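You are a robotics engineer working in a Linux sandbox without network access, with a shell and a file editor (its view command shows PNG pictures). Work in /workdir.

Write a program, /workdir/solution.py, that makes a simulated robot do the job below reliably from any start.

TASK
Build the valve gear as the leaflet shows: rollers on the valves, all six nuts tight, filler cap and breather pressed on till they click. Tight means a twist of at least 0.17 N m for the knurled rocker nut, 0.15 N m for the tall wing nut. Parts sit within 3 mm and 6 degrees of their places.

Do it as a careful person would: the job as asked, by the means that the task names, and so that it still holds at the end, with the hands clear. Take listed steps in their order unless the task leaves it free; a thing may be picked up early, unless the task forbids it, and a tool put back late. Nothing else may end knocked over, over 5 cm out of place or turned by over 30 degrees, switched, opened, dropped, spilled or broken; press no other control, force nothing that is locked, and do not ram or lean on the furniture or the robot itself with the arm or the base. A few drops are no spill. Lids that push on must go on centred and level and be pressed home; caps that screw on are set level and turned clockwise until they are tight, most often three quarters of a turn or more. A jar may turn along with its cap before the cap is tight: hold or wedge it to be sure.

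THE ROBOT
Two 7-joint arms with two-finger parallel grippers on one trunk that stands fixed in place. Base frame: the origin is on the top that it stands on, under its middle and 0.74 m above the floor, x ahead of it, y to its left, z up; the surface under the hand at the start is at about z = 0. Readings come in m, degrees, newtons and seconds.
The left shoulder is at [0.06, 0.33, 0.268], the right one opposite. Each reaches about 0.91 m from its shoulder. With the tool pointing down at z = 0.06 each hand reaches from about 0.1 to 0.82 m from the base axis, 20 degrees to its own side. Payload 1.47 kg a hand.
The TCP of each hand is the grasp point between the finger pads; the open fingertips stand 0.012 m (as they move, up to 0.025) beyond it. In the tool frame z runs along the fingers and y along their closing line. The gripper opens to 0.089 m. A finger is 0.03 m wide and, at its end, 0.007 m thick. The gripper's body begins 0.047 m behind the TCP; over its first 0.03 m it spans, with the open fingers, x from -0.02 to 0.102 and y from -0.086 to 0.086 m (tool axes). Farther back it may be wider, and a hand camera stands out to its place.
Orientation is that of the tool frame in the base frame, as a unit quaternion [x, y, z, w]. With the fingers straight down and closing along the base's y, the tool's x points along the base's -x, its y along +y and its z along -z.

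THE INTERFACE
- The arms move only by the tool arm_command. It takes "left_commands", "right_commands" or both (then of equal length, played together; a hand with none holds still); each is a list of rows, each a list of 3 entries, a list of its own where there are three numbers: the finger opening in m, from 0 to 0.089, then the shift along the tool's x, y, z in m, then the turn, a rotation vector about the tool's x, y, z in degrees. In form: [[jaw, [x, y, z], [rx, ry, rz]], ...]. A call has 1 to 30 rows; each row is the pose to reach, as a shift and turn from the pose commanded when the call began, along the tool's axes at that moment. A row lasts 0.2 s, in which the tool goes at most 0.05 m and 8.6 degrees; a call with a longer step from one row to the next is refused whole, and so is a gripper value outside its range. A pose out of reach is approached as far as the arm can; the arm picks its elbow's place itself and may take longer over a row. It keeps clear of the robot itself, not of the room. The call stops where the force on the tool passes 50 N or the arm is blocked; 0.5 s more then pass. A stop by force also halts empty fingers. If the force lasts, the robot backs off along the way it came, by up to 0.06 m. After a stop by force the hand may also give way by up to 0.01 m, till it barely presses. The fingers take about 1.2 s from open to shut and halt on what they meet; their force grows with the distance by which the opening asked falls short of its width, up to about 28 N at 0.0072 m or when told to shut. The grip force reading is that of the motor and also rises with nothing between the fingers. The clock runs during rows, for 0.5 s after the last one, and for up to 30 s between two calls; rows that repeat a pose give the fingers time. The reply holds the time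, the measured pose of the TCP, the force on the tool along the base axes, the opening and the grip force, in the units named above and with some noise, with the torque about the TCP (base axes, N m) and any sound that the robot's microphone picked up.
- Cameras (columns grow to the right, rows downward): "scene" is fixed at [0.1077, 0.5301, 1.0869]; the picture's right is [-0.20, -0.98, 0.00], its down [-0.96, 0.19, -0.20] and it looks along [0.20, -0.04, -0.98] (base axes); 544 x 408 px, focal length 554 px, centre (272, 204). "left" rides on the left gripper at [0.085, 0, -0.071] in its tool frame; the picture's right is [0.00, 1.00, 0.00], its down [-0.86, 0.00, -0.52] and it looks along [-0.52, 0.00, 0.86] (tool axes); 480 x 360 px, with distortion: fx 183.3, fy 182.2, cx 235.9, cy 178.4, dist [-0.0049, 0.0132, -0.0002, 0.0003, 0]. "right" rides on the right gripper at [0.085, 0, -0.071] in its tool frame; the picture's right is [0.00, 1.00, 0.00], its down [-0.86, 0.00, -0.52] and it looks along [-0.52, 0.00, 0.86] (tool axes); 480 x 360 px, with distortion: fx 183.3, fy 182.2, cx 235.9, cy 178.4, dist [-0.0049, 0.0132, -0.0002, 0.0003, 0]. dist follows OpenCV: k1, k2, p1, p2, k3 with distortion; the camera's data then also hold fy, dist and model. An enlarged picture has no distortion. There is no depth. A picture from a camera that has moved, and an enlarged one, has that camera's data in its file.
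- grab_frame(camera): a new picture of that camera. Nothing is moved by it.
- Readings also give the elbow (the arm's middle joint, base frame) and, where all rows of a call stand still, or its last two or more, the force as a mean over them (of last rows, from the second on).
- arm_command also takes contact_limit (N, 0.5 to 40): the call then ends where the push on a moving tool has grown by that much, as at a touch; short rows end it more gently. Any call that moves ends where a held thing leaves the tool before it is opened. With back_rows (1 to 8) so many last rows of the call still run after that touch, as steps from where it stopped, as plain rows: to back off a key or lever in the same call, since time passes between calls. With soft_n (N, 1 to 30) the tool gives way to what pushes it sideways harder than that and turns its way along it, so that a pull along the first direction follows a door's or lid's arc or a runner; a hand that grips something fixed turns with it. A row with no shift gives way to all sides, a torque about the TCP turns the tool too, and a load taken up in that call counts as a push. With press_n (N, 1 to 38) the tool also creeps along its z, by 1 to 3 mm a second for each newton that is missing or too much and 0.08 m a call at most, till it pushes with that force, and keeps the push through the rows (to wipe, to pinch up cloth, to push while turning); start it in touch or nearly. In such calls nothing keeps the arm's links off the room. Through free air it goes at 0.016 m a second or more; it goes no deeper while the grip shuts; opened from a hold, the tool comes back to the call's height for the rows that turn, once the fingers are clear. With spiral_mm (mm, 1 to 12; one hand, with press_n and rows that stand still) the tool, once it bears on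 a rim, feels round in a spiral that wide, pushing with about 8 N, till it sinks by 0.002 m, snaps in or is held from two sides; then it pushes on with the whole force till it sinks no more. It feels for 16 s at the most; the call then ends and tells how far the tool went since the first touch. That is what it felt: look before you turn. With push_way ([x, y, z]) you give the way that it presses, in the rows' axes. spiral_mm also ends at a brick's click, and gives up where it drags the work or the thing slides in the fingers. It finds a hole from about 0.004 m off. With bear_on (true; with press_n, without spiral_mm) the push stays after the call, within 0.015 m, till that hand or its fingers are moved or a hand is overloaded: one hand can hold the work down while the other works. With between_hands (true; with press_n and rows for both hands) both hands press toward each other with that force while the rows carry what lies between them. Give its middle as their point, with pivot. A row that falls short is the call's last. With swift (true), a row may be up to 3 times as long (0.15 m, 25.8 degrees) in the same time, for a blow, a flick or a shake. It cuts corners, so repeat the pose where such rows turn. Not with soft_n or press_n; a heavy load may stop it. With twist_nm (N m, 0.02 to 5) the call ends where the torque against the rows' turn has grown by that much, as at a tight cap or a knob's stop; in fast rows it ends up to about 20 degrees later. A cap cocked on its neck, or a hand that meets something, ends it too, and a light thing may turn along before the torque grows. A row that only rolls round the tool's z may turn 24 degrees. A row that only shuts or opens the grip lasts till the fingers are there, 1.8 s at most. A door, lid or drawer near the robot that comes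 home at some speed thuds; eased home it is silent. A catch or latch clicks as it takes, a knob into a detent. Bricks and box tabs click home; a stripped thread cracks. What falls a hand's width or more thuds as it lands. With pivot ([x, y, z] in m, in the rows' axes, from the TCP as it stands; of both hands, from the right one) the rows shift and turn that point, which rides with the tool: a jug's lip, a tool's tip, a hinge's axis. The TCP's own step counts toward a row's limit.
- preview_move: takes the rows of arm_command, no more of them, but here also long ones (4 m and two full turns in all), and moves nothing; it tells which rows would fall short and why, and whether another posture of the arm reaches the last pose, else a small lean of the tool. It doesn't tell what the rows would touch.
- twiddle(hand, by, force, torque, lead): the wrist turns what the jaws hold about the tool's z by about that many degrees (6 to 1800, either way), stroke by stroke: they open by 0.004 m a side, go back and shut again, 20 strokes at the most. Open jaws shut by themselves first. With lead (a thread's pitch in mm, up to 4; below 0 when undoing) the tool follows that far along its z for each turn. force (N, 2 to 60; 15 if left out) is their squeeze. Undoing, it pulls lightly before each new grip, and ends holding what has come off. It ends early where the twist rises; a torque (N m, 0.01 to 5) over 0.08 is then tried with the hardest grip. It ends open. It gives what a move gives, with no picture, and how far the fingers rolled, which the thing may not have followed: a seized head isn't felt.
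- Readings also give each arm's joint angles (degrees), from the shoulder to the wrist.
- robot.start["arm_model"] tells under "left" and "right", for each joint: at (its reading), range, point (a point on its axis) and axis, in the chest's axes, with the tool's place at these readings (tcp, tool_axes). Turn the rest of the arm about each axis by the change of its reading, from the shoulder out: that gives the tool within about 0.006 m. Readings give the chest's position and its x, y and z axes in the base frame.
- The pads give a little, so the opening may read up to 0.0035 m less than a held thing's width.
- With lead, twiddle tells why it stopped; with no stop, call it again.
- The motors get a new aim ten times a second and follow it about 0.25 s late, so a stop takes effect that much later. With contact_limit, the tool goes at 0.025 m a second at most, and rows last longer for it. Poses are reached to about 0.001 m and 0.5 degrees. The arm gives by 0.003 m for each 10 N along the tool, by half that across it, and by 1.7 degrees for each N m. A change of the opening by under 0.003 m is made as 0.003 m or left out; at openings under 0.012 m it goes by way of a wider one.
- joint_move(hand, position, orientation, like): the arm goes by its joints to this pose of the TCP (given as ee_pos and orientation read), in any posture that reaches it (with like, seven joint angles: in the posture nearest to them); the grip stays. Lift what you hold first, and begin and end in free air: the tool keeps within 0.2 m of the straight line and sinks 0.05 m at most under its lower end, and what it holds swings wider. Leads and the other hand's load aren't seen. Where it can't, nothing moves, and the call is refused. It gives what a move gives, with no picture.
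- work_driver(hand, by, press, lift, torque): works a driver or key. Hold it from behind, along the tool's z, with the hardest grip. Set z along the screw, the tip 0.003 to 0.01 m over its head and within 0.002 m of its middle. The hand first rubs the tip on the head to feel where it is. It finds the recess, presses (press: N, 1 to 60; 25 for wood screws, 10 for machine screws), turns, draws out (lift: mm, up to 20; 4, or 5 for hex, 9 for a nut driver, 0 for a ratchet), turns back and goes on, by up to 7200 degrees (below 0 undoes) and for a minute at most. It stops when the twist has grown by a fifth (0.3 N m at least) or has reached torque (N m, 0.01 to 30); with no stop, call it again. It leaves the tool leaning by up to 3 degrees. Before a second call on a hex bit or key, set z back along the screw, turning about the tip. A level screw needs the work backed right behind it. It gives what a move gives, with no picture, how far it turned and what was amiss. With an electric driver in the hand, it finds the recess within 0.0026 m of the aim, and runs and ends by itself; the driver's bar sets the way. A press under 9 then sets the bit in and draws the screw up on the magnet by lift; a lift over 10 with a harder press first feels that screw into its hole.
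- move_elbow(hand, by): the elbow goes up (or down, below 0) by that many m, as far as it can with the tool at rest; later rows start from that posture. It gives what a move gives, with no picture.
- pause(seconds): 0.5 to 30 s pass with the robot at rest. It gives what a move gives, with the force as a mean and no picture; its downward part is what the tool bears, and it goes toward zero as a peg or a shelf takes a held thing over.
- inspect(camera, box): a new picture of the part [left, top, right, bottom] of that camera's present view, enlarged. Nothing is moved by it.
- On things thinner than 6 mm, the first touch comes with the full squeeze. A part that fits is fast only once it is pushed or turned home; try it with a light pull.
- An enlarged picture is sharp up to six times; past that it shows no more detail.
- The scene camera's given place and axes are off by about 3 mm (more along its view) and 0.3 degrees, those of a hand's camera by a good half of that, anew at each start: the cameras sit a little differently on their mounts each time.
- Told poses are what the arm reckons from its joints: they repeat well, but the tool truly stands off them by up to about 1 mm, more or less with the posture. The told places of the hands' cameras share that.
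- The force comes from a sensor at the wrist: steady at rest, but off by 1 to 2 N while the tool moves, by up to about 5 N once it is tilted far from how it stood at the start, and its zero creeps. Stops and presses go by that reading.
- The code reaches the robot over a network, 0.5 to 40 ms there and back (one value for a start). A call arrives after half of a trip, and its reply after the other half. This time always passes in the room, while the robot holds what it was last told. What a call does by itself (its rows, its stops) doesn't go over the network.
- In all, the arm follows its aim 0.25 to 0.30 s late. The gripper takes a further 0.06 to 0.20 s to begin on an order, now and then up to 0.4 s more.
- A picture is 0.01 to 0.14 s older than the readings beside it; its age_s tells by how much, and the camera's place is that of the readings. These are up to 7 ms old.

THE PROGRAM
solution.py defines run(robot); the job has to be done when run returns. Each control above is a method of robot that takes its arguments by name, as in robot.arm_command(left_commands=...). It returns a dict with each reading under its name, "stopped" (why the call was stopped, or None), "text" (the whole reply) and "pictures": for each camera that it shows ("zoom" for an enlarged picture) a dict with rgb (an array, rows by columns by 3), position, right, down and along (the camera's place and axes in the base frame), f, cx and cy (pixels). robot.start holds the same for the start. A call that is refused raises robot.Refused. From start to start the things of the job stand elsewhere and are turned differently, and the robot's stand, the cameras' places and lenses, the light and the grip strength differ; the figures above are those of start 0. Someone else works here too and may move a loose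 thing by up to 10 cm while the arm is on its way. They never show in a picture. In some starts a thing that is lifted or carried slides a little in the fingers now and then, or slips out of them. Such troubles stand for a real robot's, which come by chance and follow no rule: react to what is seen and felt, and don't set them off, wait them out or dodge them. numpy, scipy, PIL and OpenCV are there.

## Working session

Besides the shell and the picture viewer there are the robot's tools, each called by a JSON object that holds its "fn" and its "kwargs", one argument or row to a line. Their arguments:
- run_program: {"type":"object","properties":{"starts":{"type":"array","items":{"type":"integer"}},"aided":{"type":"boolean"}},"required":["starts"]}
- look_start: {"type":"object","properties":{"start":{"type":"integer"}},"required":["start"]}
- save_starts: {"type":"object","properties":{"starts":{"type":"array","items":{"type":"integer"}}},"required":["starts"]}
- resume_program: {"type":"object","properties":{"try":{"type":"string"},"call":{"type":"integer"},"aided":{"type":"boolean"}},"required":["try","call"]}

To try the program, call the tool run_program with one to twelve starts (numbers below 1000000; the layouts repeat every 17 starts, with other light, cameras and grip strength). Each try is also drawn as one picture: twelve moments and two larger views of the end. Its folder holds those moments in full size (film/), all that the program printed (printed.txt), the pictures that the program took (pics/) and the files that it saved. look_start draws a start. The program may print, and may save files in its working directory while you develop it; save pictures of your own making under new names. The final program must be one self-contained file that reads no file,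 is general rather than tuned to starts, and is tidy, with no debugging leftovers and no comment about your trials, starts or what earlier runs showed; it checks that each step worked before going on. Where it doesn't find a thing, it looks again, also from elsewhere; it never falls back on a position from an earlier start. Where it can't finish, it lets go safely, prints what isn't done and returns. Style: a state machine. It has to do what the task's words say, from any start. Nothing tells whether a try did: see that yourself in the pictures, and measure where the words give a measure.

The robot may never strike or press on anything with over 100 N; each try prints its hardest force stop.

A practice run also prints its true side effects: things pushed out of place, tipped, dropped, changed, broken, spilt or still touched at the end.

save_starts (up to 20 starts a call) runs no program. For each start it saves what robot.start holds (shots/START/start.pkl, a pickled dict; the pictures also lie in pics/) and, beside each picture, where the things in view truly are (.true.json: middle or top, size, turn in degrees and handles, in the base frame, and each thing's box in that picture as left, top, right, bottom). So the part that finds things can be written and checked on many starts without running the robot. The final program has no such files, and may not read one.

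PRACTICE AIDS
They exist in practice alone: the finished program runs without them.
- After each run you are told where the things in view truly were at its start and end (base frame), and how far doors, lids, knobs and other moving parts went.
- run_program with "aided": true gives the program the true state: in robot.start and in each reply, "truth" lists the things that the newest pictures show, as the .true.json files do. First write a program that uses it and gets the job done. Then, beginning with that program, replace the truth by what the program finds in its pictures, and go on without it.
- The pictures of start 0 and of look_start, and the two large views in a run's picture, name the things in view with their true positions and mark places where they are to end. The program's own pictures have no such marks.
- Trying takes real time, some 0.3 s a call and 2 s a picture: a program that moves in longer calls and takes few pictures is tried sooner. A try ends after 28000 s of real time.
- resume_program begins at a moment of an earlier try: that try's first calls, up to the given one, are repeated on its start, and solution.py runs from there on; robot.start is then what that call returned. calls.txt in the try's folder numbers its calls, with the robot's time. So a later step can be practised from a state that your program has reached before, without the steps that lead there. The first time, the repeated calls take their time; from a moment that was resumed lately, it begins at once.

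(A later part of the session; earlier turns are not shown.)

```bash
cd /workdir; cat dev/tr.sh; grep -n -A60 "MEASURE 6 " runs/026_start86/log.txt | cut -c1-220 | head -120
```

```text
#!/bin/bash
# troubles of a batch: tr.sh NNN
for d in /workdir/runs/$1_*; do echo "== $(basename $d) $(tail -1 $d/log.txt | cut -c1-40)"; grep -n "TROUBLE" $d/log.txt | awk -F: '{n=$1; $1=""; if ($0==p) c++; else { if (p!="") print f":"p" x"c; p=$0; c=1; f=n}} END {if (p!="") print f":"p" x"c}' | sed 's/TROUBLE //' | cut -c1-${3:-130} | head -${2:-6}; done
364:1401 cpu91 MEASURE 6 gasket
365-  examined gasket [545, 547] <(425.0,613.2,7.5) yaw 6.0 tilt 7.6 m3133 e0.76 t0.99> from (424.0,614.8,12.9) yaw 5.9 tilt 5.5
366-  third view 549 <(425.0,613.1,7.5) yaw 6.0 tilt 7.7 m4737 e0.77 t0.99>
367-1409 cpu93 PLAN 6 gasket
368-  plan seat (464.1,617.6,37.0) yaw 95.9 tilt 7.7v G (42.9,0.0,23.8) yaw 90.0 tilt 0.0v w 0.008199999999999999 open 0.02 1.4
369-1409 cpu94 PICK 6 gasket
370-  pre-grasp 552 <(424.4,613.1,7.6) yaw 6.0 tilt 7.6 m1348 e0.79 t0.96> [-0.6 -0.1 -0.2]
371-  gripped 0.008 [0.2 0.  0.3] [ 0.4 -0.2  0.4]
372-  true 
373-  hold 559 <(424.2,613.3,62.1) yaw 6.1 tilt 7.5 m973 e0.74 t0.95> [ 0.1 -0.  -0.2] [0.1 0.  0. ] <(424.2,613.3,62.0) yaw 6.1 tilt 7.2 m977 e0.74 t0.96> [ 0.1 -0.  -0. ] [0.4 0.  0. ]
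374-1422 cpu94 FIT 6 gasket
375-  true 
376-  hold 563 <(290.8,392.8,80.0) yaw 0.1 tilt 0.1 m907 e0.76 t0.91> [0.  0.2 0.1] [-0.1  0.1 -0.1] <(290.8,392.8,80.0) yaw 0.1 tilt 0.2 m908 e0.77 t0.91> [0.  0.2 0.1] [-0.1  0.2 -0.1]
377-  head <(289.7,392.4,0.1) yaw 0.1 tilt 0.1 m158 e0.50 t0.53> [-0.9 -0.2 -0.1] error 1.0
378-  lowered 0 to 14.9 [-0.7  2.9  3.8] [-0.05, 0.02, -0.02] None
379-1434 cpu94 FASTEN 6 gasket
380:1438 cpu94 MEASURE 6 gasket
381-  examined gasket [569, 571] <(291.2,391.7,51.2) yaw 177.8 tilt 0.6 m1501 e0.41 t0.88> from (290.8,393.4,58.5) yaw 0.1 tilt 0.2
382-1442 cpu97 CHOOSE 6 gasket
383-1442 cpu97 SEARCH 6 gasket
384-   recognised [574] 53 filler cap <(188.6,299.5,21.6) yaw -131.3 tilt 75.8v m-18 e0.25 t0.00> r cap:-18
385-   recognised [575] 21 breather <(143.8,453.8,10.8) yaw -5.1 tilt 84.7 m16 e0.55 t0.03> ather:16
386-   recognised [576] 94 breather <(135.4,482.7,15.2) yaw 139.5 tilt 87.8 m5 e0.38 t0.05> ather:5
387-   recognised [581] 57 filler cap <(196.8,423.2,19.6) yaw -4.5 tilt 89.5v m-2 e0.33 t0.00> r cap:-2
388-  swing (532.9,554.3,246.1) yaw 79.2 tilt 20.1v [-42.  21.  29.  89. -25.  87.  72.] -> (172.4,0.8,200.8) yaw 178.4 tilt 39.8v [  73.   12.   -2.  108.    0.  100. -116.] 1
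389-   recognised [590] 98 breather <(566.2,39.2,-0.0) yaw 0.0 tilt 0.0 m0 e0.00 t0.00> ather:0
390-  swing (297.7,32.7,248.8) yaw -92.2 tilt 24.1v [ 71.  -1. -12. 114. -12.  89. -30.] -> (-47.7,734.0,238.2) yaw -136.6 tilt 28.2v [-111.    5.   -5.  110.   20.   86.   98.] 1
391-  swing (-49.9,733.6,238.6) yaw -136.6 tilt 28.2v [-107.    5.  -10.  110.   21.   86.   98.] -> (520.9,517.7,258.0) yaw -45.3 tilt 13.0v [-24.  15.  -1.  92.   4.  86. -70.] 1
392-   recognised [605] 64 breather <(579.8,572.4,14.2) yaw -102.4 tilt 89.9 m18 e0.39 t0.69> ather:18
393-  swing (563.7,737.5,256.1) yaw -41.0 tilt 11.9v [-38.  36.  -9.  63.  17.  80. -89.] -> (-91.2,207.7,221.6) yaw -40.4 tilt 30.0v [127. -58.  32. 151.  -3.  89. 103.] 1
394-1509 cpu108 IDENTIFY 6 gasket
395-known: cover [449, 199, 48] 1.35; ather [356, 298, 18] 1.67; r cap [258, 183, 29] 1.62; ather [564, 576, 14] 0.79;
396-view failed no clear way leads there
397-  swing (-90.9,207.4,221.9) yaw -40.2 tilt 30.0v [129. -58.  34. 158.  -1.  82. 107.] -> (495.8,634.2,104.2) yaw 11.0 tilt 36.7v [-45.  26.  -5.  91.  34.  85. -50.] 1
398-  examined breather [622, 624] <(562.9,574.5,-9.0) yaw -3.7 tilt 38.0 m115 e0.20 t0.96> from (579.8,572.4,14.2) yaw 167.6 tilt 89.9
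399-   recognised [622, 624] 50 breather <(556.4,565.0,6.1) yaw 168.6 tilt 65.0 m79 e0.25 t0.82> ather:79
400-  impossible breather (556.4,565.0,6.1) yaw 76.4 tilt 65.0 0.5013092717517131
401-1521 cpu112 IDENTIFY 6 gasket
402-known: cover [449, 199, 48] 1.35; ather [356, 298, 18] 1.67; r cap [258, 183, 29] 1.62;
403-1521 cpu112 SEARCH 6 gasket
404-  swing (36.9,660.1,254.2) yaw -39.9 tilt 12.3v [ -43.  -33.  -47.  132.  -13.   79. -120.] -> (194.2,178.1,264.0) yaw -40.0 tilt 6.1v [ 23. -55.  18. 150.  12.  90.  -8.] 1
405-   recognised [635] 248 gasket <(339.6,49.1,1.6) yaw 42.0 tilt 1.5 m-209 e0.05 t0.00> asket:-209
406-  swing (372.7,453.3,255.8) yaw -40.1 tilt 11.8v [ -2. -34. -22. 143.  -2.  64. -61.] -> (-81.6,447.0,221.9) yaw -39.5 tilt 30.0v [ -92.  -40.  -39.  144.  -15.   99. -156.] 1
407-1559 cpu116 IDENTIFY 6 gasket
408-known: cover [449, 199, 48] 1.35; ather [356, 298, 18] 1.67; r cap [258, 183, 29] 1.62; asket [291, 393, 52] 0.70;
409-  examined gasket [652, 654] <(291.3,391.9,50.0) yaw 177.9 tilt 0.4 m1713 e0.49 t0.90> from (290.6,392.6,50.2) yaw 0.1 tilt 0.1
410-1564 cpu118 IDENTIFY 6 gasket
411-known: cover [449, 199, 48] 1.35; ather [356, 298, 18] 1.67; r cap [258, 183, 29] 1.62;
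412-TROUBLE IDENTIFY no gasket is in sight
413-1564 cpu118 RECOVER 6 gasket
414-1564 cpu118 CHOOSE 6 gasket
415-1564 cpu118 SEARCH 6 gasket
416-   recognised [657] 51 filler cap <(210.0,445.5,21.4) yaw -12.5 tilt 28.5v m-4 e0.38 t0.00> r cap:-4
417-  swing (115.6,160.2,264.5) yaw -95.8 tilt 6.1v [ 49. -60.  15. 152.  11.  93. -40.] -> (135.4,479.0,256.4) yaw -94.3 tilt 13.9v [ -16.  -63.  -19.  153.  -23.  101. -120.] 1
418-1597 cpu122 IDENTIFY 6 gasket
419-known: cover [449, 199, 48] 1.35; ather [356, 298, 18] 1.67; r cap [258, 183, 29] 1.62; asket [291, 393, 52] 0.70;
420-  examined gasket [675, 677] <(291.6,393.9,50.1) yaw 177.8 tilt 0.3 m1423 e0.46 t0.82> from (290.6,392.6,50.2) yaw 0.1 tilt 0.1
421-1601 cpu124 IDENTIFY 6 gasket
422-known: cover [449, 199, 48] 1.35; ather [356, 298, 18] 1.67; r cap [258, 183, 29] 1.62;
423-  examined cover [679, 681] <(448.9,200.4,0.7) yaw 2.5 tilt 0.1 m2758 e0.72 t0.85> from (445.4,200.1,5.5) yaw 2.8 tilt 5.2
424-1607 cpu128 IDENTIFY 6 gasket
425-known: ather [356, 298, 18] 1.67; r cap [258, 183, 29] 1.62; cover [449, 200, 43] 1.79;
426-  examined filler cap [683, 685] <(256.9,183.2,21.2) yaw 8.6 tilt 0.2 m439 e0.79 t0.99> from (257.6,182.9,21.6) yaw -4.5 tilt 0.9
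427-1615 cpu129 IDENTIFY 6 gasket
428-known: ather [356, 298, 18] 1.67; cover [449, 200, 43] 1.79; r cap [257, 183, 29] 1.57;
429-  examined breather [687, 689] <(355.6,299.8,-0.3) yaw -10.0 tilt 0.0 m367 e0.76 t0.99> from (355.6,298.1,2.0) yaw 0.2 tilt 0.5
430-1621 cpu131 IDENTIFY 6 gasket
431-known: cover [449, 200, 43] 1.79; r cap [257, 183, 29] 1.57; ather [356, 300, 16] 1.52;
432-TROUBLE IDENTIFY no gasket is in sight
433-1621 cpu131 RECOVER 6 gasket
434-1626 cpu131 CHOOSE 6 gasket
435-1626 cpu131 SEARCH 6 gasket
436-  swing (453.1,667.3,255.0) yaw -127.7 tilt 12.1v [ -83.   27.   53.   86.  -17.   89. -156.] -> (102.1,581.1,255.0) yaw -82.7 tilt 12.0v [ -52.  -38.  -24.  141.   -9.   85. -152.] 1
437-  swing (102.0,581.0,255.5) yaw -82.7 tilt 11.9v [ -50.  -39.  -26.  141.  -11.   86. -150.] -> (173.2,235.8,245.5) yaw -79.3 tilt 20.2v [ -6. -64.  12. 157.  23. 103. -81.] 1
438-  swing (173.1,236.0,245.8) yaw -79.4 tilt 20.4v [ -4. -63.  11. 157.  22. 102. -80.] -> (35.4,738.6,255.2) yaw -34.4 tilt 12.0v [ -96.   -6.   -2.  118.    9.   76. -135.] 1
439-  swing (420.8,402.7,253.0) yaw -30.0 tilt 11.9v [-81. -47.  50. 138.  47.  78. -82.] -> (521.5,738.9,255.7) yaw -30.0 tilt 12.0v [-45.  26.  -1.  79.  13.  72. -80.] 1
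440-   recognised [718] 248 gasket <(345.3,48.4,-0.5) yaw 42.2 tilt 0.5 m-198 e0.06 t0.00> asket:-198
--
512:1914 cpu171 MEASURE 6 gasket
513-1914 cpu171 PLAN 6 gasket
514-1914 cpu171 CHOOSE 5 
515-1914 cpu171 MEASURE 5 cover
516-1914 cpu171 PLAN 5 cover
517-  plan seat (449.0,200.4,93.5) yaw -102.5 tilt 0.1v G (0.0,0.0,92.8) yaw -105.0 tilt 0.0v w 0.027600000000000003 open 0.04 0.2
518-1914 cpu174 PICK 5 cover
519-  pre-grasp 889 <(448.7,200.1,0.5) yaw 2.6 tilt 0.1 m1296 e0.71 t0.85> [-0.2 -0.3 -0.2]
520-  gripped 0.0267 [-0.3 -0.3  0.5] [-0.   0.   0.6]
521-  true 
522-  hold 896 <(449.6,200.0,55.3) yaw 2.6 tilt 0.0 m935 e0.63 t0.81> [-0.1 -0.3  0.1] [ 0. -0.  0.] <(449.8,200.0,55.2) yaw 2.5 tilt 0.1 m937 e0.63 t0.80> [-0.1 -0.5  0.1] [ 0.  -0.1  0.1]
523-1930 cpu175 FIT 5 cover
524-  true 
525-  hold 901 <(290.1,392.7,94.3) yaw 0.1 tilt 0.3 m979 e0.70 t0.76> [-0.   0.4 -0.1] [-0.2  0.  -0. ] <(289.9,392.8,94.4) yaw 0.2 tilt 0.4 m999 e0.70 t0.77> [ 0.   0.6 -0.1] [-0.4  0.  -0.1]
526-  head <(291.2,393.0,-0.0) yaw 0.3 tilt 0.1 m61 e0.33 t0.52> [ 0.6  0.3 -0.2] error 1.3
527-  lowered 0 to 29.0 [-0.4  0.2  0.4] [0.09, 0.23, 0.01] stopped in row 4 (left hand): the force on the tool changed by as much as was asked; the commanded pose now lies on the row's line, as far along as the tool got
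528-  spiral_mm to 25.0 None [-0.3  0.6  3.3]
529-  turns to 24.8 None [0.  0.  3.5]
530-  true 
531-  hold 908 <(291.5,392.3,79.6) yaw -0.1 tilt 0.3 m880 e0.66 t0.73> [-0.1 -0.1 -0.9] [ 0.1  0.  -0.1] <(291.5,392.3,80.7) yaw -0.2 tilt 0.3 m938 e0.70 t0.72> [-0.1 -0.2 -2. ] [ 0.1 -0.4 -0. ]
532-  head <(290.6,393.3,0.4) yaw 0.1 tilt 0.1 m162 e0.33 t0.63> [-0.   0.7  0.1] error 1.3
533-  lowered 1 to 25.1 [ 0.3  0.1 -1.8] [0.01, 0.04, 0.01] stopped in row 3 (left hand): the force on the tool changed by as much as was asked; the commanded pose now lies on the row's line, as far along as the tool got
534-  spiral_mm to 24.2 None [0.2 1.1 3.2]
535-  turns to 24.0 None [0.7 0.  3.4]
536-TROUBLE FIT the cover does not go home
537-1992 cpu176 RECOVER 5 cover
538-  holding 0.0272  (292.7,391.6,172.5) yaw -105.3 tilt 0.3v
539-1997 cpu176 FIT 5 cover
540-  true 
541-  hold 919 <(290.7,392.5,80.9) yaw 0.5 tilt 0.1 m907 e0.68 t0.73> [ 0.5  0.  -1.2] [ 0.   0.2 -0.2] <(290.6,392.4,81.8) yaw 0.5 tilt 0.3 m960 e0.71 t0.73> [ 0.6  0.  -2.1] [-0.  -0.1 -0.2]
542-  head <(290.7,392.8,0.6) yaw 0.1 tilt 0.0 m187 e0.36 t0.64> [0.1 0.1 0.4] error 0.9
543-  lowered 0 to 25.2 [ 0.1 -0.1 -2.1] [0.02, 0.01, 0.01] stopped in row 4 (left hand): the force on the tool changed by as much as was asked; the commanded pose now lies on the row's line, as far along as the tool got
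544-  spiral_mm to 24.2 None [-0.2 -0.8  4.2]
545-  turns to 24.1 None [ 0.1 -0.5  5.1]
546-  true 
547-  hold 927 <(290.9,392.0,80.2) yaw 0.2 tilt 0.2 m921 e0.69 t0.73> [ 0.5 -0.  -1.1] [-0.   0.1  0.3] <(290.8,392.0,80.8) yaw 0.1 tilt 0.0 m969 e0.72 t0.73> [ 0.5 -0.  -1.7] [-0.1 -0.   0.4]
548-  head <(290.7,392.2,0.6) yaw 0.1 tilt 0.1 m149 e0.30 t0.64> [ 0.  -0.5  0.3] error 0.5
549-  lowered 1 to 25.0 [ 0.3 -0.2 -1.7] [0.0, 0.05, 0.0] stopped in row 3 (left hand): the force on the tool changed by as much as was asked; the commanded pose now lies on the row's line, as far along as the tool got
550-  spiral_mm to 24.0 None [ 0.6 -0.3  2.9]
551-  turns to 23.9 None [0.3 0.1 3.1]
552-TROUBLE FIT the cover does not go home
553-2055 cpu177 RECOVER 5 cover
```

```bash
cd /workdir; cat dev/src/40_vision.py | sed -n 1,253p
```

```text
# ---------------------------------------------------------------- pictures

class Picture:
    """A picture of the hand camera, with the tool's pose and opening; `mount` corrects the told camera frame."""

    def __init__(self, data, tool, width, mount):
        self.rgb = np.asarray(data["rgb"], np.uint8)
        u, _, vt = np.linalg.svd(np.array([data["right"], data["down"], data["along"]], float).T)
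        self.told = pose(carry(tool, CAMERA[:3, 3]), u @ vt)
        self.T, self.hand = self.told @ mount, gripper(round(width / MM)).at(tool)
        self.f = np.array([data["f"], data.get("fy", data["f"])], float)
        self.middle = np.array([data["cx"], data["cy"]], float) - 0.5
        self.dist = data.get("dist")
        self.size, self.spreads = np.array(self.rgb.shape[1::-1]), {}

    @property
    def eye(self):
        return self.T[:3, 3]

    def project(self, points):
        v = (np.asarray(points) - self.eye) @ self.T[:3, :3]
        xy = v[..., :2] / np.maximum(v[..., 2:], 1e-3)
        if self.dist is not None:
            r2 = np.minimum((xy ** 2).sum(-1, keepdims=True), 4.0)
            xy = xy * (1 + r2 * (self.dist[0] + r2 * self.dist[1]))
        return xy * self.f + self.middle

    def on_level(self, pixels, height):
        """The points at that height which some pixels show."""
        rays = np.insert((pixels - self.middle) / self.f, 2, 1, axis=-1) @ self.T[:3, :3].T
        return self.eye + rays * (height - self.eye[2]) / np.minimum(rays[..., 2:], -0.05)

    @property
    def pixels(self):
        return np.dstack(np.meshgrid(*map(np.arange, self.size)))

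    def inside(self, pixels, border=3):
        return ((pixels >= border) & (pixels <= self.size - 1 - border)).all(-1)

    def scale(self, point):
        """Pixels to the metre at that point."""
        return self.f[0] / max((point - self.eye) @ self.T[:3, 2], 0.02)

    def blockers(self, others):
        return self.hand if others is None else others + self.hand

    @cached_property
    def tones(self):
        """The picture on a logarithmic scale, on which edges count alike in light and in shade."""
        return np.log(cv2.GaussianBlur(self.rgb.astype(np.float32), (0, 0), 0.9) + 18)

    @cached_property
    def tints(self):
        """How well each pixel suits each colour, from 0 to 1; colours are judged against the bench's green."""
        r, g, b = cv2.split(np.log(cv2.GaussianBlur(self.rgb.astype(np.float32), (0, 0), 1.0) + 8))
        hues = np.dstack([r - g, g - b, (r + g + b) / 3])
        bare = (r - g < 0.06) & (g - b > 0.15) & (g - b < 0.5) & (2 * g - r - b > 0.24) & (g > 3.8)
        hues = hues - (np.median(hues[bare], 0) if bare.sum() > 3000 else BENCH_GREEN)
        local = cv2.blur(cv2.blur(np.dstack([hues * bare[..., None], bare]), (61, 61)), (61, 61))
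        warm, yellow, light = cv2.split(hues - local[..., :3] / (local[..., 3:] + 0.03))
        green = (ramp(yellow - warm, -0.22, -0.12) * ramp(yellow, 0.22, 0.12) * ramp(light, -1.4, -1.0)
                 * ramp(light, 0.4, 0.25))
        grey = (1 - green) * ramp(yellow, 0.25, 0.1) * ramp(warm, 0.5, 0.35)
        golden = ramp(yellow, 0.12, 0.25) * ramp(yellow - 1.3 * warm, -0.05, 0.1)
        dark, bright = grey * ramp(light, 0.3, 0.1), ramp(light, 0.15, 0.3)
        return {"green": green, "steel": grey, "dark": dark, "black": dark, "cream": grey * ramp(light, -0.1, 0.2),
                "gold": np.maximum(golden, 0.35 + 0.5 * bright - 0.35 * dark), "yellow": golden,
                "blue": grey * ramp(yellow, 0.1, -0.35), "red": ramp(warm - yellow, 0.3, 0.6),
                "cork": ramp(warm, 0.17, 0.27) * ramp(yellow - 0.45 * warm, -0.12, 0.0) * (1 - golden)}

    @cached_property
    def ridges(self):
        """Thin lines along the edges, as two channels that hold twice the edge's direction."""
        gx, gy = (cv2.Sobel(self.tones, cv2.CV_32F, dx, 1 - dx, scale=0.125) for dx in (1, 0))
        xx, yy, xy = (gx * gx).sum(2), (gy * gy).sum(2), (gx * gy).sum(2)
        power, way = xx + yy, 0.5 * np.arctan2(2 * xy, xx - yy)
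        here, across = self.pixels, np.dstack([np.cos(way), np.sin(way)])
        crest = (power >= sample(power, here + across)) & (power > sample(power, here - across))
        weight = crest * np.abs(across).max(2) / (power + EDGE_CONTRAST ** 2)
        return np.dstack([(xx - yy) * weight, 2 * xy * weight]).astype(np.float32)

    def spread_ridges(self, sigma):
        sigma = max(0.8, round(sigma * 2) / 2)
        if sigma not in self.spreads:
            blurred = cv2.GaussianBlur(self.ridges, (0, 0), sigma) * np.float32(2.6 * sigma)
            self.spreads[sigma] = blurred / np.maximum(1, np.linalg.norm(blurred, axis=2, keepdims=True))
        return self.spreads[sigma]

    def outline(self, shape, T, others=None):
        """The shape's visible edge points, their pixels and the edges' normals in the picture."""
        points, tangents = shape.edges_seen(T, self.eye, self.blockers(others))
        pixels = self.project(points)
        along = self.project(points + 0.1 * MM * tangents) - pixels
        keep = self.inside(pixels) & (np.linalg.norm(along, axis=1) > 0.02 * MM * self.scale(T[:3, 3]))
        return points[keep], pixels[keep], unit(along[keep]) @ np.array([[0, 1], [-1, 0]])

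    def edges_across(self, pixels, normals, tolerance):
        """For each pixel, the offset along its normal of the likeliest edge, and a weight from 0 to 1."""
        n = int(np.clip(np.ceil(2.5 * tolerance) + 2, 4, 30))
        offsets = np.arange(-n, n + 1) * max(1.0, 2.5 * tolerance / (n - 2))
        line = pixels[:, None] + offsets[:, None] * normals[:, None]
        aside = 1.5 * normals[:, None, ::-1] * (1, -1)
        left, middle, right = (sample(self.tones, line + k * aside) for k in (-1, 0, 1))
        profile = (left + middle + right) / 3
        across = np.linalg.norm(profile[:, 2:] - profile[:, :-2], axis=2) / (offsets[2] - offsets[0])
        along = np.linalg.norm(right - left, axis=2)[:, 2:-2] / 3
        before, peak, after = across[:, :-2], across[:, 1:-1], across[:, 2:]
        where = offsets[2:-2] + (offsets[1] - offsets[0]) * np.clip(
            0.5 * (before - after) / np.minimum(before - 2 * peak + after, -1e-9), -0.5, 0.5)
        strength = (peak >= before) & (peak > after)
        strength = strength * peak ** 2 / (peak ** 2 + EDGE_CONTRAST ** 2 + 3 * along ** 2)
        merit = strength * (peak + 1e-9) ** 0.25 * np.exp(-0.5 * (where / tolerance) ** 2)
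        best = np.arange(len(pixels)), merit.argmax(1)
        return where[best], strength[best] * np.exp(-0.5 * (where[best] / tolerance) ** 2)


EDGE_CONTRAST = 0.04
BENCH_GREEN = np.float32([-0.03, 0.31, 4.7])


def ramp(value, zero, one):
    return np.clip((value - zero) / (one - zero), 0, 1)


def sample(image, pixels):
    at = np.asarray(pixels, np.float32)
    return cv2.remap(image, at[..., 0], at[..., 1], cv2.INTER_LINEAR, borderMode=cv2.BORDER_REPLICATE)


# ---------------------------------------------------------------- fitting a shape to pictures

def edge_equations(picture, shape, T, others, tolerance):
    """Normal equations for a small move of the shape about its centre."""
    centre = carry(T, shape.centre)
    points, pixels, normals = picture.outline(shape, T, others)
    if len(points) < 6:
        return np.zeros((6, 6)), np.zeros(6)
    scale = picture.scale(centre)
    offsets, weights = picture.edges_across(pixels, normals, max(tolerance * scale, 0.9))
    slope = np.stack([((picture.project(points + 1e-5 * a) - pixels) * normals).sum(1) for a in (X, Y, Z)], 1) / 1e-5
    J = np.hstack([slope, np.cross(points - centre, slope)])
    noise = max(0.5, 0.2 * MM * scale) ** 2 * max(1.0, len(points) / 40)
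    return (J.T * weights) @ J / noise, (J.T * weights) @ offsets / noise


def stiffness(slack, axes=np.eye(3)):
    """The weight of a belief that a pose is right to within slack (3 lengths in mm, 3 angles) along some axes."""
    B = np.kron(np.eye(2), axes[:3, :3])
    return B @ np.diag(1 / np.append(np.array(slack[:3]) * MM, np.radians(slack[3:])) ** 2) @ B.T


def difference(T, start, shape):
    return np.append(carry(T, shape.centre) - carry(start, shape.centre), np.radians(spin_of(T @ inverse(start))))


def refine(pictures, shape, T, belief, others=None, prior=None, tolerances=(1.5, 1.0, 0.7, 0.5, 0.35, 0.35)):
    """Moves the shape from T till its edges lie on those in the pictures, looking ever less far (mm) for them."""
    prior = T if prior is None else prior
    for tolerance in tolerances:
        A, b = (sum(v) for v in zip(*(edge_equations(p, shape, T, others, tolerance * MM) for p in pictures)))
        T = nudge(T, np.linalg.solve(A + belief, b - belief @ difference(T, prior, shape)), carry(T, shape.centre))
    return T


def box_of_shifts(reach, step, axes=np.eye(3)):
    """A grid of shifts out to reach (three lengths, mm) along some axes."""
    ranges = [np.arange(-int(r / step), int(r / step) + 1) * step * MM for r in reach]
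    return np.stack(np.meshgrid(*ranges), -1).reshape(-1, 3) @ axes[:3, :3].T


STAY = np.zeros((1, 3))


def edge_lengths(pixels, normals, every, width):
    """The length of edge (pixels) that every so many points stand for; edges that coincide are counted once."""
    at = (pixels / width).astype(np.float32)
    ways = np.column_stack([normals[:, 0] ** 2 - normals[:, 1] ** 2, 2 * normals[:, 0] * normals[:, 1]]).astype(np.float32)
    apart = (at[::every] ** 2).sum(1)[:, None] + (at ** 2).sum(1) - 2 * at[::every] @ at.T
    crowd = (np.maximum(0, 1 - apart) * np.maximum(0, ways[::every] @ ways.T)).sum(1)
    return every * width * 4 / 3 / crowd, ways[::every]


def edge_scores(picture, shape, T, shifts, blur, others):
    """For each shift of the shape, the length of its edges that lie on the picture's; and the length in view."""
    centre = carry(T, shape.centre)
    _, pixels, normals = picture.outline(shape, T, others)
    if not len(pixels):
        return np.zeros(len(shifts)), 0
    every, scale = max(1, len(pixels) // 140), picture.scale(centre)
    lengths, ways = edge_lengths(pixels, normals, every, max(1.4 * shape.step, 1.6 * blur) * scale)
    moves = picture.project(centre + shifts) - picture.project(centre)
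    found = sample(picture.spread_ridges(blur * scale), moves[:, None] + pixels[::every])
    return found.reshape(len(shifts), -1) @ (ways * lengths[:, None]).ravel() / scale, lengths.sum() / scale


def edges_found(picture, shape, T, others):
    """The length of the shape's edges that lie closely on the picture's, and the length in view."""
    _, pixels, normals = picture.outline(shape, T, others)
    if not len(pixels):
        return 0.0, 0.0
    scale = picture.scale(carry(T, shape.centre))
    lengths = edge_lengths(pixels, normals, 1, 1.4 * shape.step * scale)[0] / scale
    return picture.edges_across(pixels, normals, max(0.9, 0.5 * MM * scale))[1] @ lengths, lengths.sum()


def tint_scores(picture, shape, T, shifts, others):
    """For each shift of the shape, the area of its skin that has the right colour; and the area in view."""
    centre = carry(T, shape.centre)
    points, colours, weights = shape.skin_seen(T, picture.eye, picture.blockers(others))
    pixels = picture.project(points)
    weights = weights * picture.inside(pixels) * (1.4 * shape.step) ** 2
    every = max(1, len(points) // (100 if len(shifts) > 1 else 2000))
    moves, scores = picture.project(centre + shifts) - picture.project(centre), np.zeros(len(shifts))
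    for colour in set(colours[::every]):
        which = np.nonzero(colours[::every] == colour)[0] * every
        scores += sample(picture.tints[colour], moves[:, None] + pixels[which]) @ weights[which]
    return scores * weights.sum() / max(weights[::every].sum(), 1e-12), weights.sum()


def merit(edges, length, tint, area):
    """How much a shape explains of a picture, in millimetres of edge."""
    return (edges - 0.25 * length) / MM + 0.25 * (tint - 0.5 * area) / MM ** 2


def merits(pictures, shape, T, shifts, blur, others):
    return sum(merit(*edge_scores(p, shape, T, shifts, blur * MM, others), *tint_scores(p, shape, T, shifts, others))
               for p in pictures)


def slide(pictures, shape, T, shifts, blur, others=None):
    """T moved by whichever of the shifts suits the edges best."""
    scores = sum(edge_scores(p, shape, T, shifts, blur * MM, others)[0] for p in pictures)
    return pose(shifts[np.argmax(scores)]) @ T


def calibrate(pictures, station):
    """Fits the head's pose and the error in the camera's mounting to pictures of the head from several sides."""
    prior = shift(*station[:2, 3]) @ turn(Z, yaw_of(station))
    A, b = np.zeros((12, 12)), np.zeros(12)
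    A[:6, :6], A[6:, 6:] = stiffness((50, 50, 0.5, 0.15, 0.15, 5)), stiffness((1.7, 1.7, 1.7, 0.2, 0.2, 0.2))
    for picture in pictures:
        T = slide([picture], HEAD, station, box_of_shifts((7, 7, 0), 1), 1.2)
        T = refine([picture], HEAD, T, stiffness((5, 5, 3, 0.3, 0.3, 1)))
        measured = edge_equations(picture, HEAD, T, None, 0.4 * MM)[0]
        weight = np.linalg.inv(np.linalg.inv(measured + np.eye(6)) + np.linalg.inv(stiffness((0.6,) * 3 + (0.1,) * 3)))
        R, arm = picture.told[:3, :3], carry(T, HEAD.centre) - picture.eye
        J = np.hstack([np.eye(6), -np.block([[R, np.cross(R.T, arm).T], [np.zeros((3, 3)), R]])])
        A, b = A + J.T @ weight @ J, b + J.T @ weight @ difference(T, prior, HEAD)
        say('  head view', picture.name, show(T))  #DBG
    answer = np.linalg.solve(A, b)
    return nudge(prior, answer[:6], carry(prior, HEAD.centre)), nudge(pose(), answer[6:], np.zeros(3))
```

```bash
cd /workdir; sed -n 1,90p dev/src/30_tables.py; cat dev/src/45_bench.py
```

```text
# ---------------------------------------------------------------- the things of the job (millimetres)
# A part's frame has its origin in the middle of its underside and z up as it is fitted.
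# The station's frame is the head's: on the bench under its middle, the pushrods towards +x.

VALVES = (-60, -20, 20, 60)
END_STUDS = (-96, 96)
NUT_PITCH, WING_PITCH = 1.25 * MM, 1.0 * MM

ROD = Shape([drum(0, 0, 7.8, (0, 69), "steel")])
GUIDE = Shape([slab(0, 0, 16, 58, (0, 10), "cream", 4.2)],
              [(0, y, z, 9, side) for y in (-20, 20) for z, side in ((0, -1), (10, 1))])
ROCKER = Shape([block((-21, 30.5), (-7.5, 7.5), (6.2, 16), "gold", 2.5),
                *(block((-9.5, 9.5), (s * 7.5, s * 10.2), (0, 16), "gold") for s in (-1, 1)),
                *(block((-29.5, -21), (s * 4.5, s * 7.5), (6.8, 15.3), "gold") for s in (-1, 1)),
                moved(shift(-25 * MM, 0, 11 * MM) @ turn(X, 90), drum(0, 0, 10, (-4.3, 4.3), "steel")),
                drum(25, 0, 8.2, (16, 19), "black")],
               [(0, 0, 16, 8.6, 1), (0, 0, 6.2, 8.6, -1)])
NUT = Shape([drum(0, 0, 22, (4, 14.8), "black"), drum(0, 0, 13.5, (0, 4), "black")],
            [(0, 0, 14.8, 9.3, 1), (0, 0, 0, 9, -1)], 1.2)
GASKET = Shape([*(block((s * 38.8, s * 47), (-76, 76), (0, 4), "cork") for s in (-1, 1)),
                *(block((-47, 47), (s * 76, s * 106), (0, 4), "cork") for s in (-1, 1))],
               [(0, y, z, 7, side) for y in END_STUDS for z, side in ((0, -1), (4, 1))], 2.5)
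COVER = Shape([*(block((-47, 47), (s * 76.3, s * 106), (0, 4.4), "red") for s in (-1, 1)),
               *(block((s * 39.5, s * 47), (-76.3, 76.3), (0, 4.4), "red") for s in (-1, 1)),
               slab(0, 0, 84, 158, (5, 62), "clear"),
               *(block((s * 38, s * 43), (-79.8, 79.8), (59, 61.3), "red") for s in (-1, 1)),
               *(block((-38, 38), (s * 74.5, s * 79.8), (59, 61.3), "red") for s in (-1, 1)),
               drum(0, 0, 27.6, (63, 84.3), "red"),
               drum(0, -52, 19.7, (62, 64), "red"), drum(0, -52, 11.6, (64, 74.2), "red")],
              [(0, y, 4.4, 7, 1) for y in END_STUDS] + [(0, 0, 84.3, 20, 1)], 2.5)
WING_NUT = Shape([drum(0, 0, 14, (0, 22.5), "steel"), drum(0, 0, 9.8, (22.5, 65), "steel"),
                  slab(0, 0, 37.5, 7.7, (65, 77), "steel", 2.5)])
CAP = Shape([drum(0, 0, 37.4, (1.5, 14.7), "yellow"), drum(0, 0, 34, (0, 1.5), "yellow")], [(0, 0, 0, 28, -1)])
BREATHER = Shape([drum(0, 0, 18.2, (0, 12), "black"), drum(0, 0, 27, (12, 28.4), "blue"),
                  drum(0, 0, 28.4, (28.4, 30.4), "steel"), drum(0, 0, 23.8, (32, 32.5), "steel")])

HEAD = Shape([slab(0, 0, 125, 233, (0, 5.5), "dark", 6), slab(0, 0, 96, 214, (5.5, 42.5), "dark", 8),
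              slab(0, 0, 96, 214, (42.5, 50), "cream", 8),
              *(slab(0, y, 14.7, 14.7, (50, 83.8), "steel") for y in VALVES),
              *(drum(0, y, 8, (83.8, 106), "steel") for y in VALVES),
              *(drum(-25, y, 19.3, (50, 77), "blue") for y in VALVES),
              *(drum(-25, y, 21, (77, 79), "black") for y in VALVES),
              *(drum(-25, y, 6.5, (79, 83.2), "steel") for y in VALVES),
              *(drum(0, y, 5.6, (50, 74.3), "steel") for y in END_STUDS)],
             [(25, y, 50, 8.4, 1) for y in VALVES], 2.5)
HOLDER = Shape([slab(0, -222, 124, 156, (0, 22), "dark", 4)], step=3)
TRAY = Shape([slab(5.5, 221.7, 139, 155.5, (0, 4), "dark", 4),
              *(slab(37.2, 222 + y, 53.7, 14.2, (4, 13.7), "cream") for y in VALVES),
              *(drum(37.2, 222 + y, 6.2, (13.7, 21), "steel") for y in VALVES),
              *(drum(-34, 222 + y, 6.2, (4, 11), "steel") for y in VALVES)], step=2.5)
RACK = Shape([slab(160.2, 185, 107.5, 223.5, (0, 4), "dark", 4),
              *(slab(160.2, 186 + y, 104.5, 10.5, (4, 11.5), "cream") for y in (-86, 86)),
              *(drum(160.2, 186 + y, 5.2, (4, 18), "steel") for y in END_STUDS)], step=2.5)
STATION = Shape(HEAD.list + HOLDER.list + TRAY.list, step=4)
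LEAFLET = Shape([moved(turn(Y, 25), block((0, 6), (-219, 219), heights, "cream"))
                 for heights in ((0, 30), (30, 60), (60, 110), (110, 190), (190, 310))], step=10)
NEIGHBOURS = Shape([block((-70, 230), (-1100, -350), (0, 60), "dark"),
                    *(moved(shift(0.235, -0.72) @ turn(Y, 25), block((0, 6), (-380, 380), heights, "cream"))
                      for heights in ((0, 110), (110, 310)))], step=15)
BENCH_TOP = ((-0.34, -0.322), (0.36, 0.353))  # the corners (m) of this station's share of the bench
WALL = shift(0.41)


@dataclass(eq=False)
class Grip:
    """Where the pads can pinch a part (mm): the middle of the closing line, the width there, the turns that take y
    to that line, and how far the fingertips may reach past it. A grip that costs 1 only serves to move the part."""
    middle: tuple
    width: float
    ways: list
    depth: float
    cost: float = 0.0


@dataclass(eq=False)
class Kind:
    """A kind of part and how it is fitted."""
    name: str
    shape: Shape
    tint: str
    seats: list  # where such parts are fitted, in the station's frame
    entry: float  # how high above its seat it meets the rim of its hole or the tip of its stud
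    grips: list
    rests: list  # the ways it can lie
    leans: tuple  # by how many degrees it may lean on something
    twins: tuple = ()  # turns that leave it as it was
    is_round: bool = False
    homes: list = field(default_factory=list)  # where such parts stand ready, if they have a stand


# ---------------------------------------------------------------- what is known to be on the bench

@dataclass(eq=False)
class Part:
    kind: Kind
    T: np.ndarray
    clarity: float = 1.5  # how plainly it last showed
    measured: bool = False
    is_fast: bool = False  # screwed tight or clicked on
    fitted: bool = False
    setbacks: int = 0
    moves: int = 0  # how often it was laid down on the way to its seat

    @property
    def shape(self):
        return self.kind.shape

    @property
    def centre(self):
        return carry(self.T, self.shape.centre)

    @property
    def is_sure(self):
        return self.clarity > 1

    @property
    def stands(self):
        """Whether it is a long part that stands on end, as in its hole or on its peg."""
        return bool(self.kind.homes) and tilt_of(self.T) < 25


class Bench:
    """The station's pose, the parts found so far and the robot's own fixed pieces."""

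    def __init__(self, feet):
        self.feet, self.station, self.parts = feet, None, []
        self.leaflet = None  # its pose in the station's frame
        self.mirages = []  # places at which a close look showed nothing
        self.failed_tools = []  # tool poses at which taking a part or laying it down has failed
        base = [drum(0, 0, 126, (0, 12), "steel"), drum(0, 0, 96, (12, 300), "steel"),
                block((-108, -40), (-30, 30), (0, 45), "steel")]
        mast = [drum(0, 0, 90, (0, 55), "steel"), block((-60, 78), (-27, 27), (55, 105), "black"),
                drum(0, 0, 45, (105, 600), "black")]
        self.robot = Shape(mast + [moved(pose(foot), solid) for foot in feet for solid in base], step=6)

    def bodies(self, *but):
        """The shapes and poses of all things but some parts or fixed shapes."""
        fixed = [(self.robot, pose())]
        if self.station is not None:
            fixed += [(shape, self.station) for shape in (HEAD, HOLDER, TRAY, RACK, NEIGHBOURS) if shape not in but]
            fixed += [(LEAFLET, self.station @ self.leaflet)]
        return fixed + [(part.shape, part.T) for part in self.parts if part not in but]

    def solids(self, *but):
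        return sum((shape.solids.at(T) for shape, T in self.bodies(*but)), Solids.of([]))

    def loose(self, kind=None):
        return [part for part in self.parts if not part.fitted and kind in (None, part.kind)]

    def neighbours(self, part, within):
        """The loose parts that come so near to a part, the nearest first."""
        solids = part.shape.solids.at(part.T)
        gaps = {other: solids.distance(carry(other.T, other.shape.cloud[::5])).min() for other in self.loose()}
        return sorted((other for other in gaps if other is not part and gaps[other] < within), key=gaps.get)

    def unsure(self):
        return [part for part in self.parts if not part.is_sure]

    def surplus(self, kind):
        return sum(part.kind is kind and part.is_sure for part in self.parts) - len(kind.seats)

    def missing(self):
        return [kind for kind in LEAFLET_ORDER if self.surplus(kind) < 0]

    def is_known(self, guess):
        return any(span(guess.centre, part.centre) < 0.01 for part in self.parts if part.is_sure)

    def note(self, part):
        """Takes a part into the list, in place of less plain guesses at the same thing; tells whether it did."""
        rivals = [other for other in self.loose() if span(other.centre[:2], part.centre[:2]) < (
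            0.012 if other.is_sure and part.is_sure else 0.025)]
        if (part.clarity < 0.6 or any(other.is_sure or other.clarity > part.clarity for other in rivals)
                or part.clarity < 1.4 and any(span(place[:2], part.centre[:2]) < 0.02 for place in self.mirages)):
            return False
        self.parts = [other for other in self.parts if other not in rivals] + [part]
        return True

    def forget(self, part):
        self.parts.remove(part)
        self.mirages.append(part.centre)

    def within(self, points, margin=0.0):
        """Which points lie over this station's share of the bench, grown by a margin."""
        xy = carry(inverse(self.station), points)[..., :2]
        return ((xy + margin > BENCH_TOP[0]) & (xy - margin < BENCH_TOP[1])).all(-1)

    def covers(self, points):
        """Which points lie where a part can be: over the bench, but not behind the leaflet or in the robot."""
        behind, along, _ = carry(inverse(self.station @ self.leaflet), points).T
        return (self.within(points, 0.015) & ((behind < -0.002) | (np.abs(along) > 0.222))
                & (self.robot.solids.distance(points) > 0.004))

    def floor(self, point):
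        """The height of the bench, or of the plate on it, under a point."""
        plates = Solids.of([HEAD.list[0], HEAD.list[2], HOLDER.list[0], *TRAY.list[:5], *RACK.list[:3]]).at(self.station)
        under = (np.abs(plates.local(point[None]))[:, 0, :2] < plates.half[:, :2]).all(1)
        return max((plates.frames[:, 2, 3] + plates.half[:, 2])[under], default=0.0)

    def levelled(self, shape, T):
        """The pose nearest to T in which the shape lies squarely on the floor under it."""
        up = max(np.vstack([T[:3, :3].T, -T[:3, :3].T]), key=lambda axis: axis[2])
        T = centred(shape, swung(up, Z) @ pose(axes=T[:3, :3]), carry(T, shape.centre))
        return shift(z=self.floor(carry(T, shape.centre)) - carry(T, shape.cloud)[:, 2].min()) @ T

    def resting(self, shape, turned, picture, pixel):
        """The pose of a shape, turned so, whose centre a pixel shows if it lies on the floor."""
        height = shape.height(turned)
        floor = self.floor(picture.on_level(pixel, height + 0.01))
        return centred(shape, turned, picture.on_level(pixel, height + floor * (floor < 0.03)))

    def can_lie(self, part):
        """Whether a part in this pose would be on the bench, and neither hang in the air nor be sunk in the station."""
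        depth = -(STATION.solids + RACK.solids).at(self.station).distance(carry(part.T, part.shape.cloud)).min()
        fall = -Relief(self.solids(part)).rise(part.T[None], columns(part.shape.cloud), 2)[0]
        return depth < 6 * MM and fall < 5 * MM and self.covers(part.centre[None])[0]

    def obstacles(self, *but):
        return Obstacles([carry(T, shape.cloud) for shape, T in self.bodies(*but)])


class Obstacles:
    """Points on the surfaces of things, to measure gaps against."""

    def __init__(self, clouds):
        self.clouds = [(cloud, cloud.min(0), cloud.max(0)) for cloud in clouds]

    def gap(self, solids, most=0.02):
        """The gap between the solids and the nearest thing, the bench top included, up to most."""
        extent = (np.abs(solids.frames[:, :3, :3]) * solids.half[:, None]).sum(2)
        low, high = solids.frames[:, :3, 3] - extent, solids.frames[:, :3, 3] + extent
        gap = min(most, low[:, 2].min())
        for cloud, cloud_low, cloud_high in self.clouds:
            close = ((low - most < cloud_high) & (high + most > cloud_low)).all(1)
            if close.any():
                inside = ((cloud > low[close].min(0) - most) & (cloud < high[close].max(0) + most)).all(1)
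                if inside.any():
                    gap = min(gap, solids[close].distances(cloud[inside]).min())
        return gap


class Relief:
    """The bench as seen from above: the height of the highest thing on each square millimetre."""
    CORNER = np.array([-0.4, -0.7, 0])

    def __init__(self, solids):
        self.heights, self.grown = np.zeros((1800, 1300), np.float32), {}
        for hull in sorted(solids.hulls(), key=lambda hull: hull[:, 2].max()):
            pixels = np.round((hull - self.CORNER)[:, :2] / MM).astype(np.int32)
            cv2.fillConvexPoly(self.heights, cv2.convexHull(pixels), float(hull[:, 2].max()))

    def usual_height(self, points):
        return float(np.median(sample(self.heights, (points - self.CORNER)[None, :, :2] / MM)))

    def rise(self, tools, points, leeway):
        """How far each tool pose has to rise for its points to be above all things, grown by leeway (mm)."""
        if leeway not in self.grown:
            disc = cv2.getStructuringElement(cv2.MORPH_ELLIPSE, (2 * abs(leeway) + 1,) * 2)
            self.grown[leeway] = (cv2.dilate if leeway > 0 else cv2.erode)(self.heights, disc)
        rows, rises = (pose(-self.CORNER) @ tools).astype(np.float32), [np.zeros(0)]
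        for i in range(0, len(rows), 200):
            x, y, z = (rows[i:i + 200, k] @ points for k in range(3))
            rises.append((cv2.remap(self.grown[leeway], x / MM, y / MM, cv2.INTER_NEAREST) - z).max(1))
        return np.concatenate(rises)
```

```bash
cd /workdir; for r in runs/026_*; do echo "== $r"; grep -A7 "FIT 6 gasket" $r/log.txt | grep -v true | cut -c1-150; grep -A2 "FASTEN 6 gasket" $r/log.txt | tail -1 | cut -c1-170; done
```

```text
== runs/026_start85
1328 cpu103 FIT 6 gasket
  swing (406.1,677.7,90.8) yaw 89.8 tilt 0.8v [-10.  19. -36. 122.  15.  45.  34.] -> (332.4,492.7,156.9) yaw -89.8 tilt 0.2v [ -31.  -29.    0.  149.
  hold 500 <(290.0,492.8,80.2) yaw 179.8 tilt 0.0 m855 e0.71 t0.92> [ 0.1 -0.1  0.1] [ 0.  -0.1 -0.2] <(290.3,492.8,81.0) yaw 179.5 tilt 0.8 m830 e0.7
  head <(289.3,492.7,0.0) yaw -0.1 tilt 0.2 m-168 e0.35 t0.30> [-0.3  0.3 -0.2] error 0.9
  lowered 0 to 16.5 [-0.3 -0.6 -0.4] [0.08, -0.08, 0.0] stopped in row 11 (left hand): the force on the tool changed by as much as was asked; the comm
  hold 505 <(289.7,493.4,80.3) yaw 180.0 tilt 0.1 m848 e0.71 t0.92> [ 0.  -0.1  0. ] [ 0.   0.1 -0.1] <(289.9,493.5,81.1) yaw 179.9 tilt 0.8 m831 e0.7
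  examined gasket [511, 513] <(290.9,491.9,49.6) yaw -0.1 tilt 0.3 m2124 e0.61 t0.96> from (290.7,492.1,57.4) yaw 180.0 tilt 0.2
== runs/026_start86
1422 cpu94 FIT 6 gasket
  hold 563 <(290.8,392.8,80.0) yaw 0.1 tilt 0.1 m907 e0.76 t0.91> [0.  0.2 0.1] [-0.1  0.1 -0.1] <(290.8,392.8,80.0) yaw 0.1 tilt 0.2 m908 e0.77 t0.91
  head <(289.7,392.4,0.1) yaw 0.1 tilt 0.1 m158 e0.50 t0.53> [-0.9 -0.2 -0.1] error 1.0
  lowered 0 to 14.9 [-0.7  2.9  3.8] [-0.05, 0.02, -0.02] None
1434 cpu94 FASTEN 6 gasket
1438 cpu94 MEASURE 6 gasket
  examined gasket [569, 571] <(291.2,391.7,51.2) yaw 177.8 tilt 0.6 m1501 e0.41 t0.88> from (290.8,393.4,58.5) yaw 0.1 tilt 0.2
  examined gasket [569, 571] <(291.2,391.7,51.2) yaw 177.8 tilt 0.6 m1501 e0.41 t0.88> from (290.8,393.4,58.5) yaw 0.1 tilt 0.2
== runs/026_start87
1572 cpu149 FIT 6 gasket
  swing (357.6,228.6,90.1) yaw -90.2 tilt 0.5v [ 50. -19. -33. 159. -16.  38. -60.] -> (284.0,42.5,156.8) yaw 90.2 tilt 0.5v [ 52. -18.   0. 140.   0.
  hold 659 <(241.2,44.1,80.5) yaw -0.5 tilt 0.1 m922 e0.70 t0.93> [0.7 0.4 0.4] [-0.2  0.1  0. ] <(241.3,44.1,80.7) yaw -0.5 tilt 0.5 m927 e0.71 t0.93
  head <(239.5,41.9,-0.7) yaw -0.2 tilt 0.1 m-14 e0.40 t0.42> [-1.  -0.9 -0.9] error 2.4
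  lowered 0 to 15.5 [ 0.1 -0.7 -0.7] [-0.02, -0.01, 0.05] stopped in row 11 (left hand): the force on the tool changed by as much as was asked; the co
  hold 664 <(239.7,42.1,81.1) yaw -0.4 tilt 0.0 m894 e0.66 t0.92> [-0.   0.2 -0.1] [-0.   0.1 -0. ] <(239.9,42.1,81.5) yaw -0.4 tilt 0.3 m892 e0.67 t0
  examined gasket [670, 672] <(241.3,42.5,50.1) yaw 179.9 tilt 0.3 m2048 e0.58 t0.94> from (240.6,43.0,58.1) yaw -0.0 tilt 0.1
== runs/026_start88
1326 cpu110 FIT 6 gasket
  swing (406.3,676.9,91.2) yaw -90.2 tilt 0.4v [   0.   22.  -48.  122.   22.   46. -151.] -> (332.0,492.7,156.5) yaw 90.1 tilt 0.6v [-31. -29.   0. 1
  hold 531 <(288.8,494.0,80.3) yaw 180.0 tilt 0.4 m878 e0.72 t0.92> [0.6 0.3 0.1] [-0.1  0.2 -0.1] <(288.8,494.1,80.3) yaw 180.0 tilt 0.5 m879 e0.72 t
  head <(288.9,492.9,0.4) yaw -0.2 tilt 0.2 m65 e0.45 t0.44> [ 0.1 -0.1  0. ] error 1.3
  lowered 0 to 14.8 [1.8 1.4 2.4] [-0.03, 0.11, 0.04] None
1342 cpu110 FASTEN 6 gasket
1345 cpu110 MEASURE 6 gasket
  examined gasket [537, 539] <(289.9,494.0,49.0) yaw 179.9 tilt 0.4 m2103 e0.60 t0.95> from (289.6,494.0,58.7) yaw 179.7 tilt 0.0
== runs/026_start89
1728 cpu143 FIT 6 gasket
  hold 763 <(240.8,442.5,80.5) yaw -180.0 tilt 0.2 m913 e0.69 t0.93> [0.1 0.1 0. ] [-0.  -0.2  0. ] <(241.0,442.5,80.9) yaw -179.8 tilt 0.6 m916 e0.70
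  head <(239.8,442.4,-0.5) yaw 0.1 tilt 0.2 m6 e0.49 t0.39> [-0.4 -0.2 -0.6] error 1.1
  lowered 0 to 15.0 [ 4.6  0.3 -0.5] [-0.22, 0.36, -0.05] stopped in row 11 (left hand): the force on the tool changed by as much as was asked; the co
  hold 768 <(240.0,443.3,80.8) yaw -179.9 tilt 0.3 m910 e0.69 t0.93> [0.2 0.1 0.1] [-0.1 -0.1 -0. ] <(240.1,443.3,81.1) yaw -179.9 tilt 0.6 m909 e0.69
  head <(239.2,442.4,-1.1) yaw 0.2 tilt 0.3 m10 e0.46 t0.41> [-1.  -0.2 -1.2] error 0.9
--
1751 cpu144 FIT 6 gasket
  hold 777 <(240.2,443.3,80.1) yaw 179.7 tilt 0.2 m912 e0.70 t0.93> [ 0. -0.  0.] [-0. -0.  0.] <(240.2,443.2,80.4) yaw 179.8 tilt 0.4 m907 e0.69 t0.9
  head <(239.3,442.5,-0.8) yaw -0.0 tilt 0.2 m26 e0.47 t0.42> [-0.9 -0.1 -0.9] error 1.3
  lowered 0 to 13.9 [3.7 3.8 2.4] [-0.17, 0.37, 0.01] None
1761 cpu144 FASTEN 6 gasket
1764 cpu144 MEASURE 6 gasket
  examined gasket [783, 785] <(240.7,442.3,49.4) yaw 179.6 tilt 0.5 m2054 e0.56 t0.96> from (240.7,443.6,56.6) yaw 179.7 tilt 0.1
  examined gasket [783, 785] <(240.7,442.3,49.4) yaw 179.6 tilt 0.5 m2054 e0.56 t0.96> from (240.7,443.6,56.6) yaw 179.7 tilt 0.1
== runs/026_start90
1452 cpu99 FIT 6 gasket
  swing (406.3,378.2,90.6) yaw -89.8 tilt 0.1v [ 38. -13. -48. 152. -15.  38. -86.] -> (332.6,193.0,157.1) yaw 90.0 tilt 0.4v [ 27. -31.   0. 150.   0
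  hold 552 <(289.5,192.7,79.8) yaw -179.8 tilt 0.6 m859 e0.69 t0.92> [ 0.3  0.  -0.2] [-0.   0.2  0.1] <(289.5,192.7,80.0) yaw -179.9 tilt 0.7 m863 e0
  head <(289.9,192.2,0.2) yaw -0.0 tilt 0.1 m-141 e0.43 t0.29> [ 0.2 -0.7 -0. ] error 0.9
  lowered 0 to 13.1 [-0.6  1.7 -0.2] [-0.18, -0.14, 0.0] None
1468 cpu99 FASTEN 6 gasket
1471 cpu99 MEASURE 6 gasket
  examined gasket [558, 560] <(290.6,192.4,50.2) yaw 179.9 tilt 0.5 m1969 e0.55 t0.93> from (289.9,192.9,56.8) yaw 179.7 tilt 0.3
== runs/026_start91
1402 cpu107 FIT 6 gasket
  swing (406.5,576.9,90.5) yaw -89.8 tilt 0.2v [   1.    6.  -36.  137.    6.   39. -130.] -> (333.0,391.6,156.9) yaw 89.9 tilt 0.1v [-13. -37.   0. 1
  hold 555 <(290.0,391.3,80.4) yaw -0.2 tilt 0.1 m938 e0.76 t0.92> [-0.  -0.2  0. ] [-0.1  0.   0.2] <(290.0,391.3,80.6) yaw -0.2 tilt 0.6 m942 e0.77 
  head <(288.6,392.0,0.5) yaw -0.0 tilt 0.1 m72 e0.51 t0.43> [-1.2  0.8  0.3] error 1.7
  lowered 0 to 13.5 [ 1.1  0.9 -0.6] [0.0, 0.07, -0.01] None
1419 cpu107 FASTEN 6 gasket
1422 cpu107 MEASURE 6 gasket
  examined gasket [561, 563] <(289.4,391.7,50.4) yaw 0.2 tilt 0.3 m2246 e0.66 t0.94> from (288.6,392.2,57.5) yaw 0.3 tilt 0.1
== runs/026_start92
1455 cpu102 FIT 6 gasket
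  swing (407.6,578.5,94.5) yaw -89.5 tilt 2.0v [  18.    8.  -53.  135.    7.   41. -130.] -> (333.6,391.6,156.7) yaw 89.9 tilt 0.5v [-13. -37.  -0. 1
  hold 547 <(290.6,392.2,80.6) yaw 179.8 tilt 0.6 m874 e0.73 t0.90> [-0.3 -0.1  0.2] [0.  0.1 0.2] <(290.5,392.1,79.4) yaw 179.8 tilt 1.5 m917 e0.76 t
  head <(289.7,392.2,0.1) yaw 0.1 tilt 0.1 m28 e0.50 t0.40> [-1.   0.3 -0.1] error 1.4
  lowered 0 to 14.0 [-0.3  1.6  1.2] [-0.03, -0.02, -0.04] None
1472 cpu102 FASTEN 6 gasket
1475 cpu102 MEASURE 6 gasket
  examined gasket [553, 555] <(290.2,392.0,50.7) yaw -0.2 tilt 0.5 m2290 e0.66 t0.95> from (290.3,393.0,57.6) yaw -179.8 tilt 0.3
```

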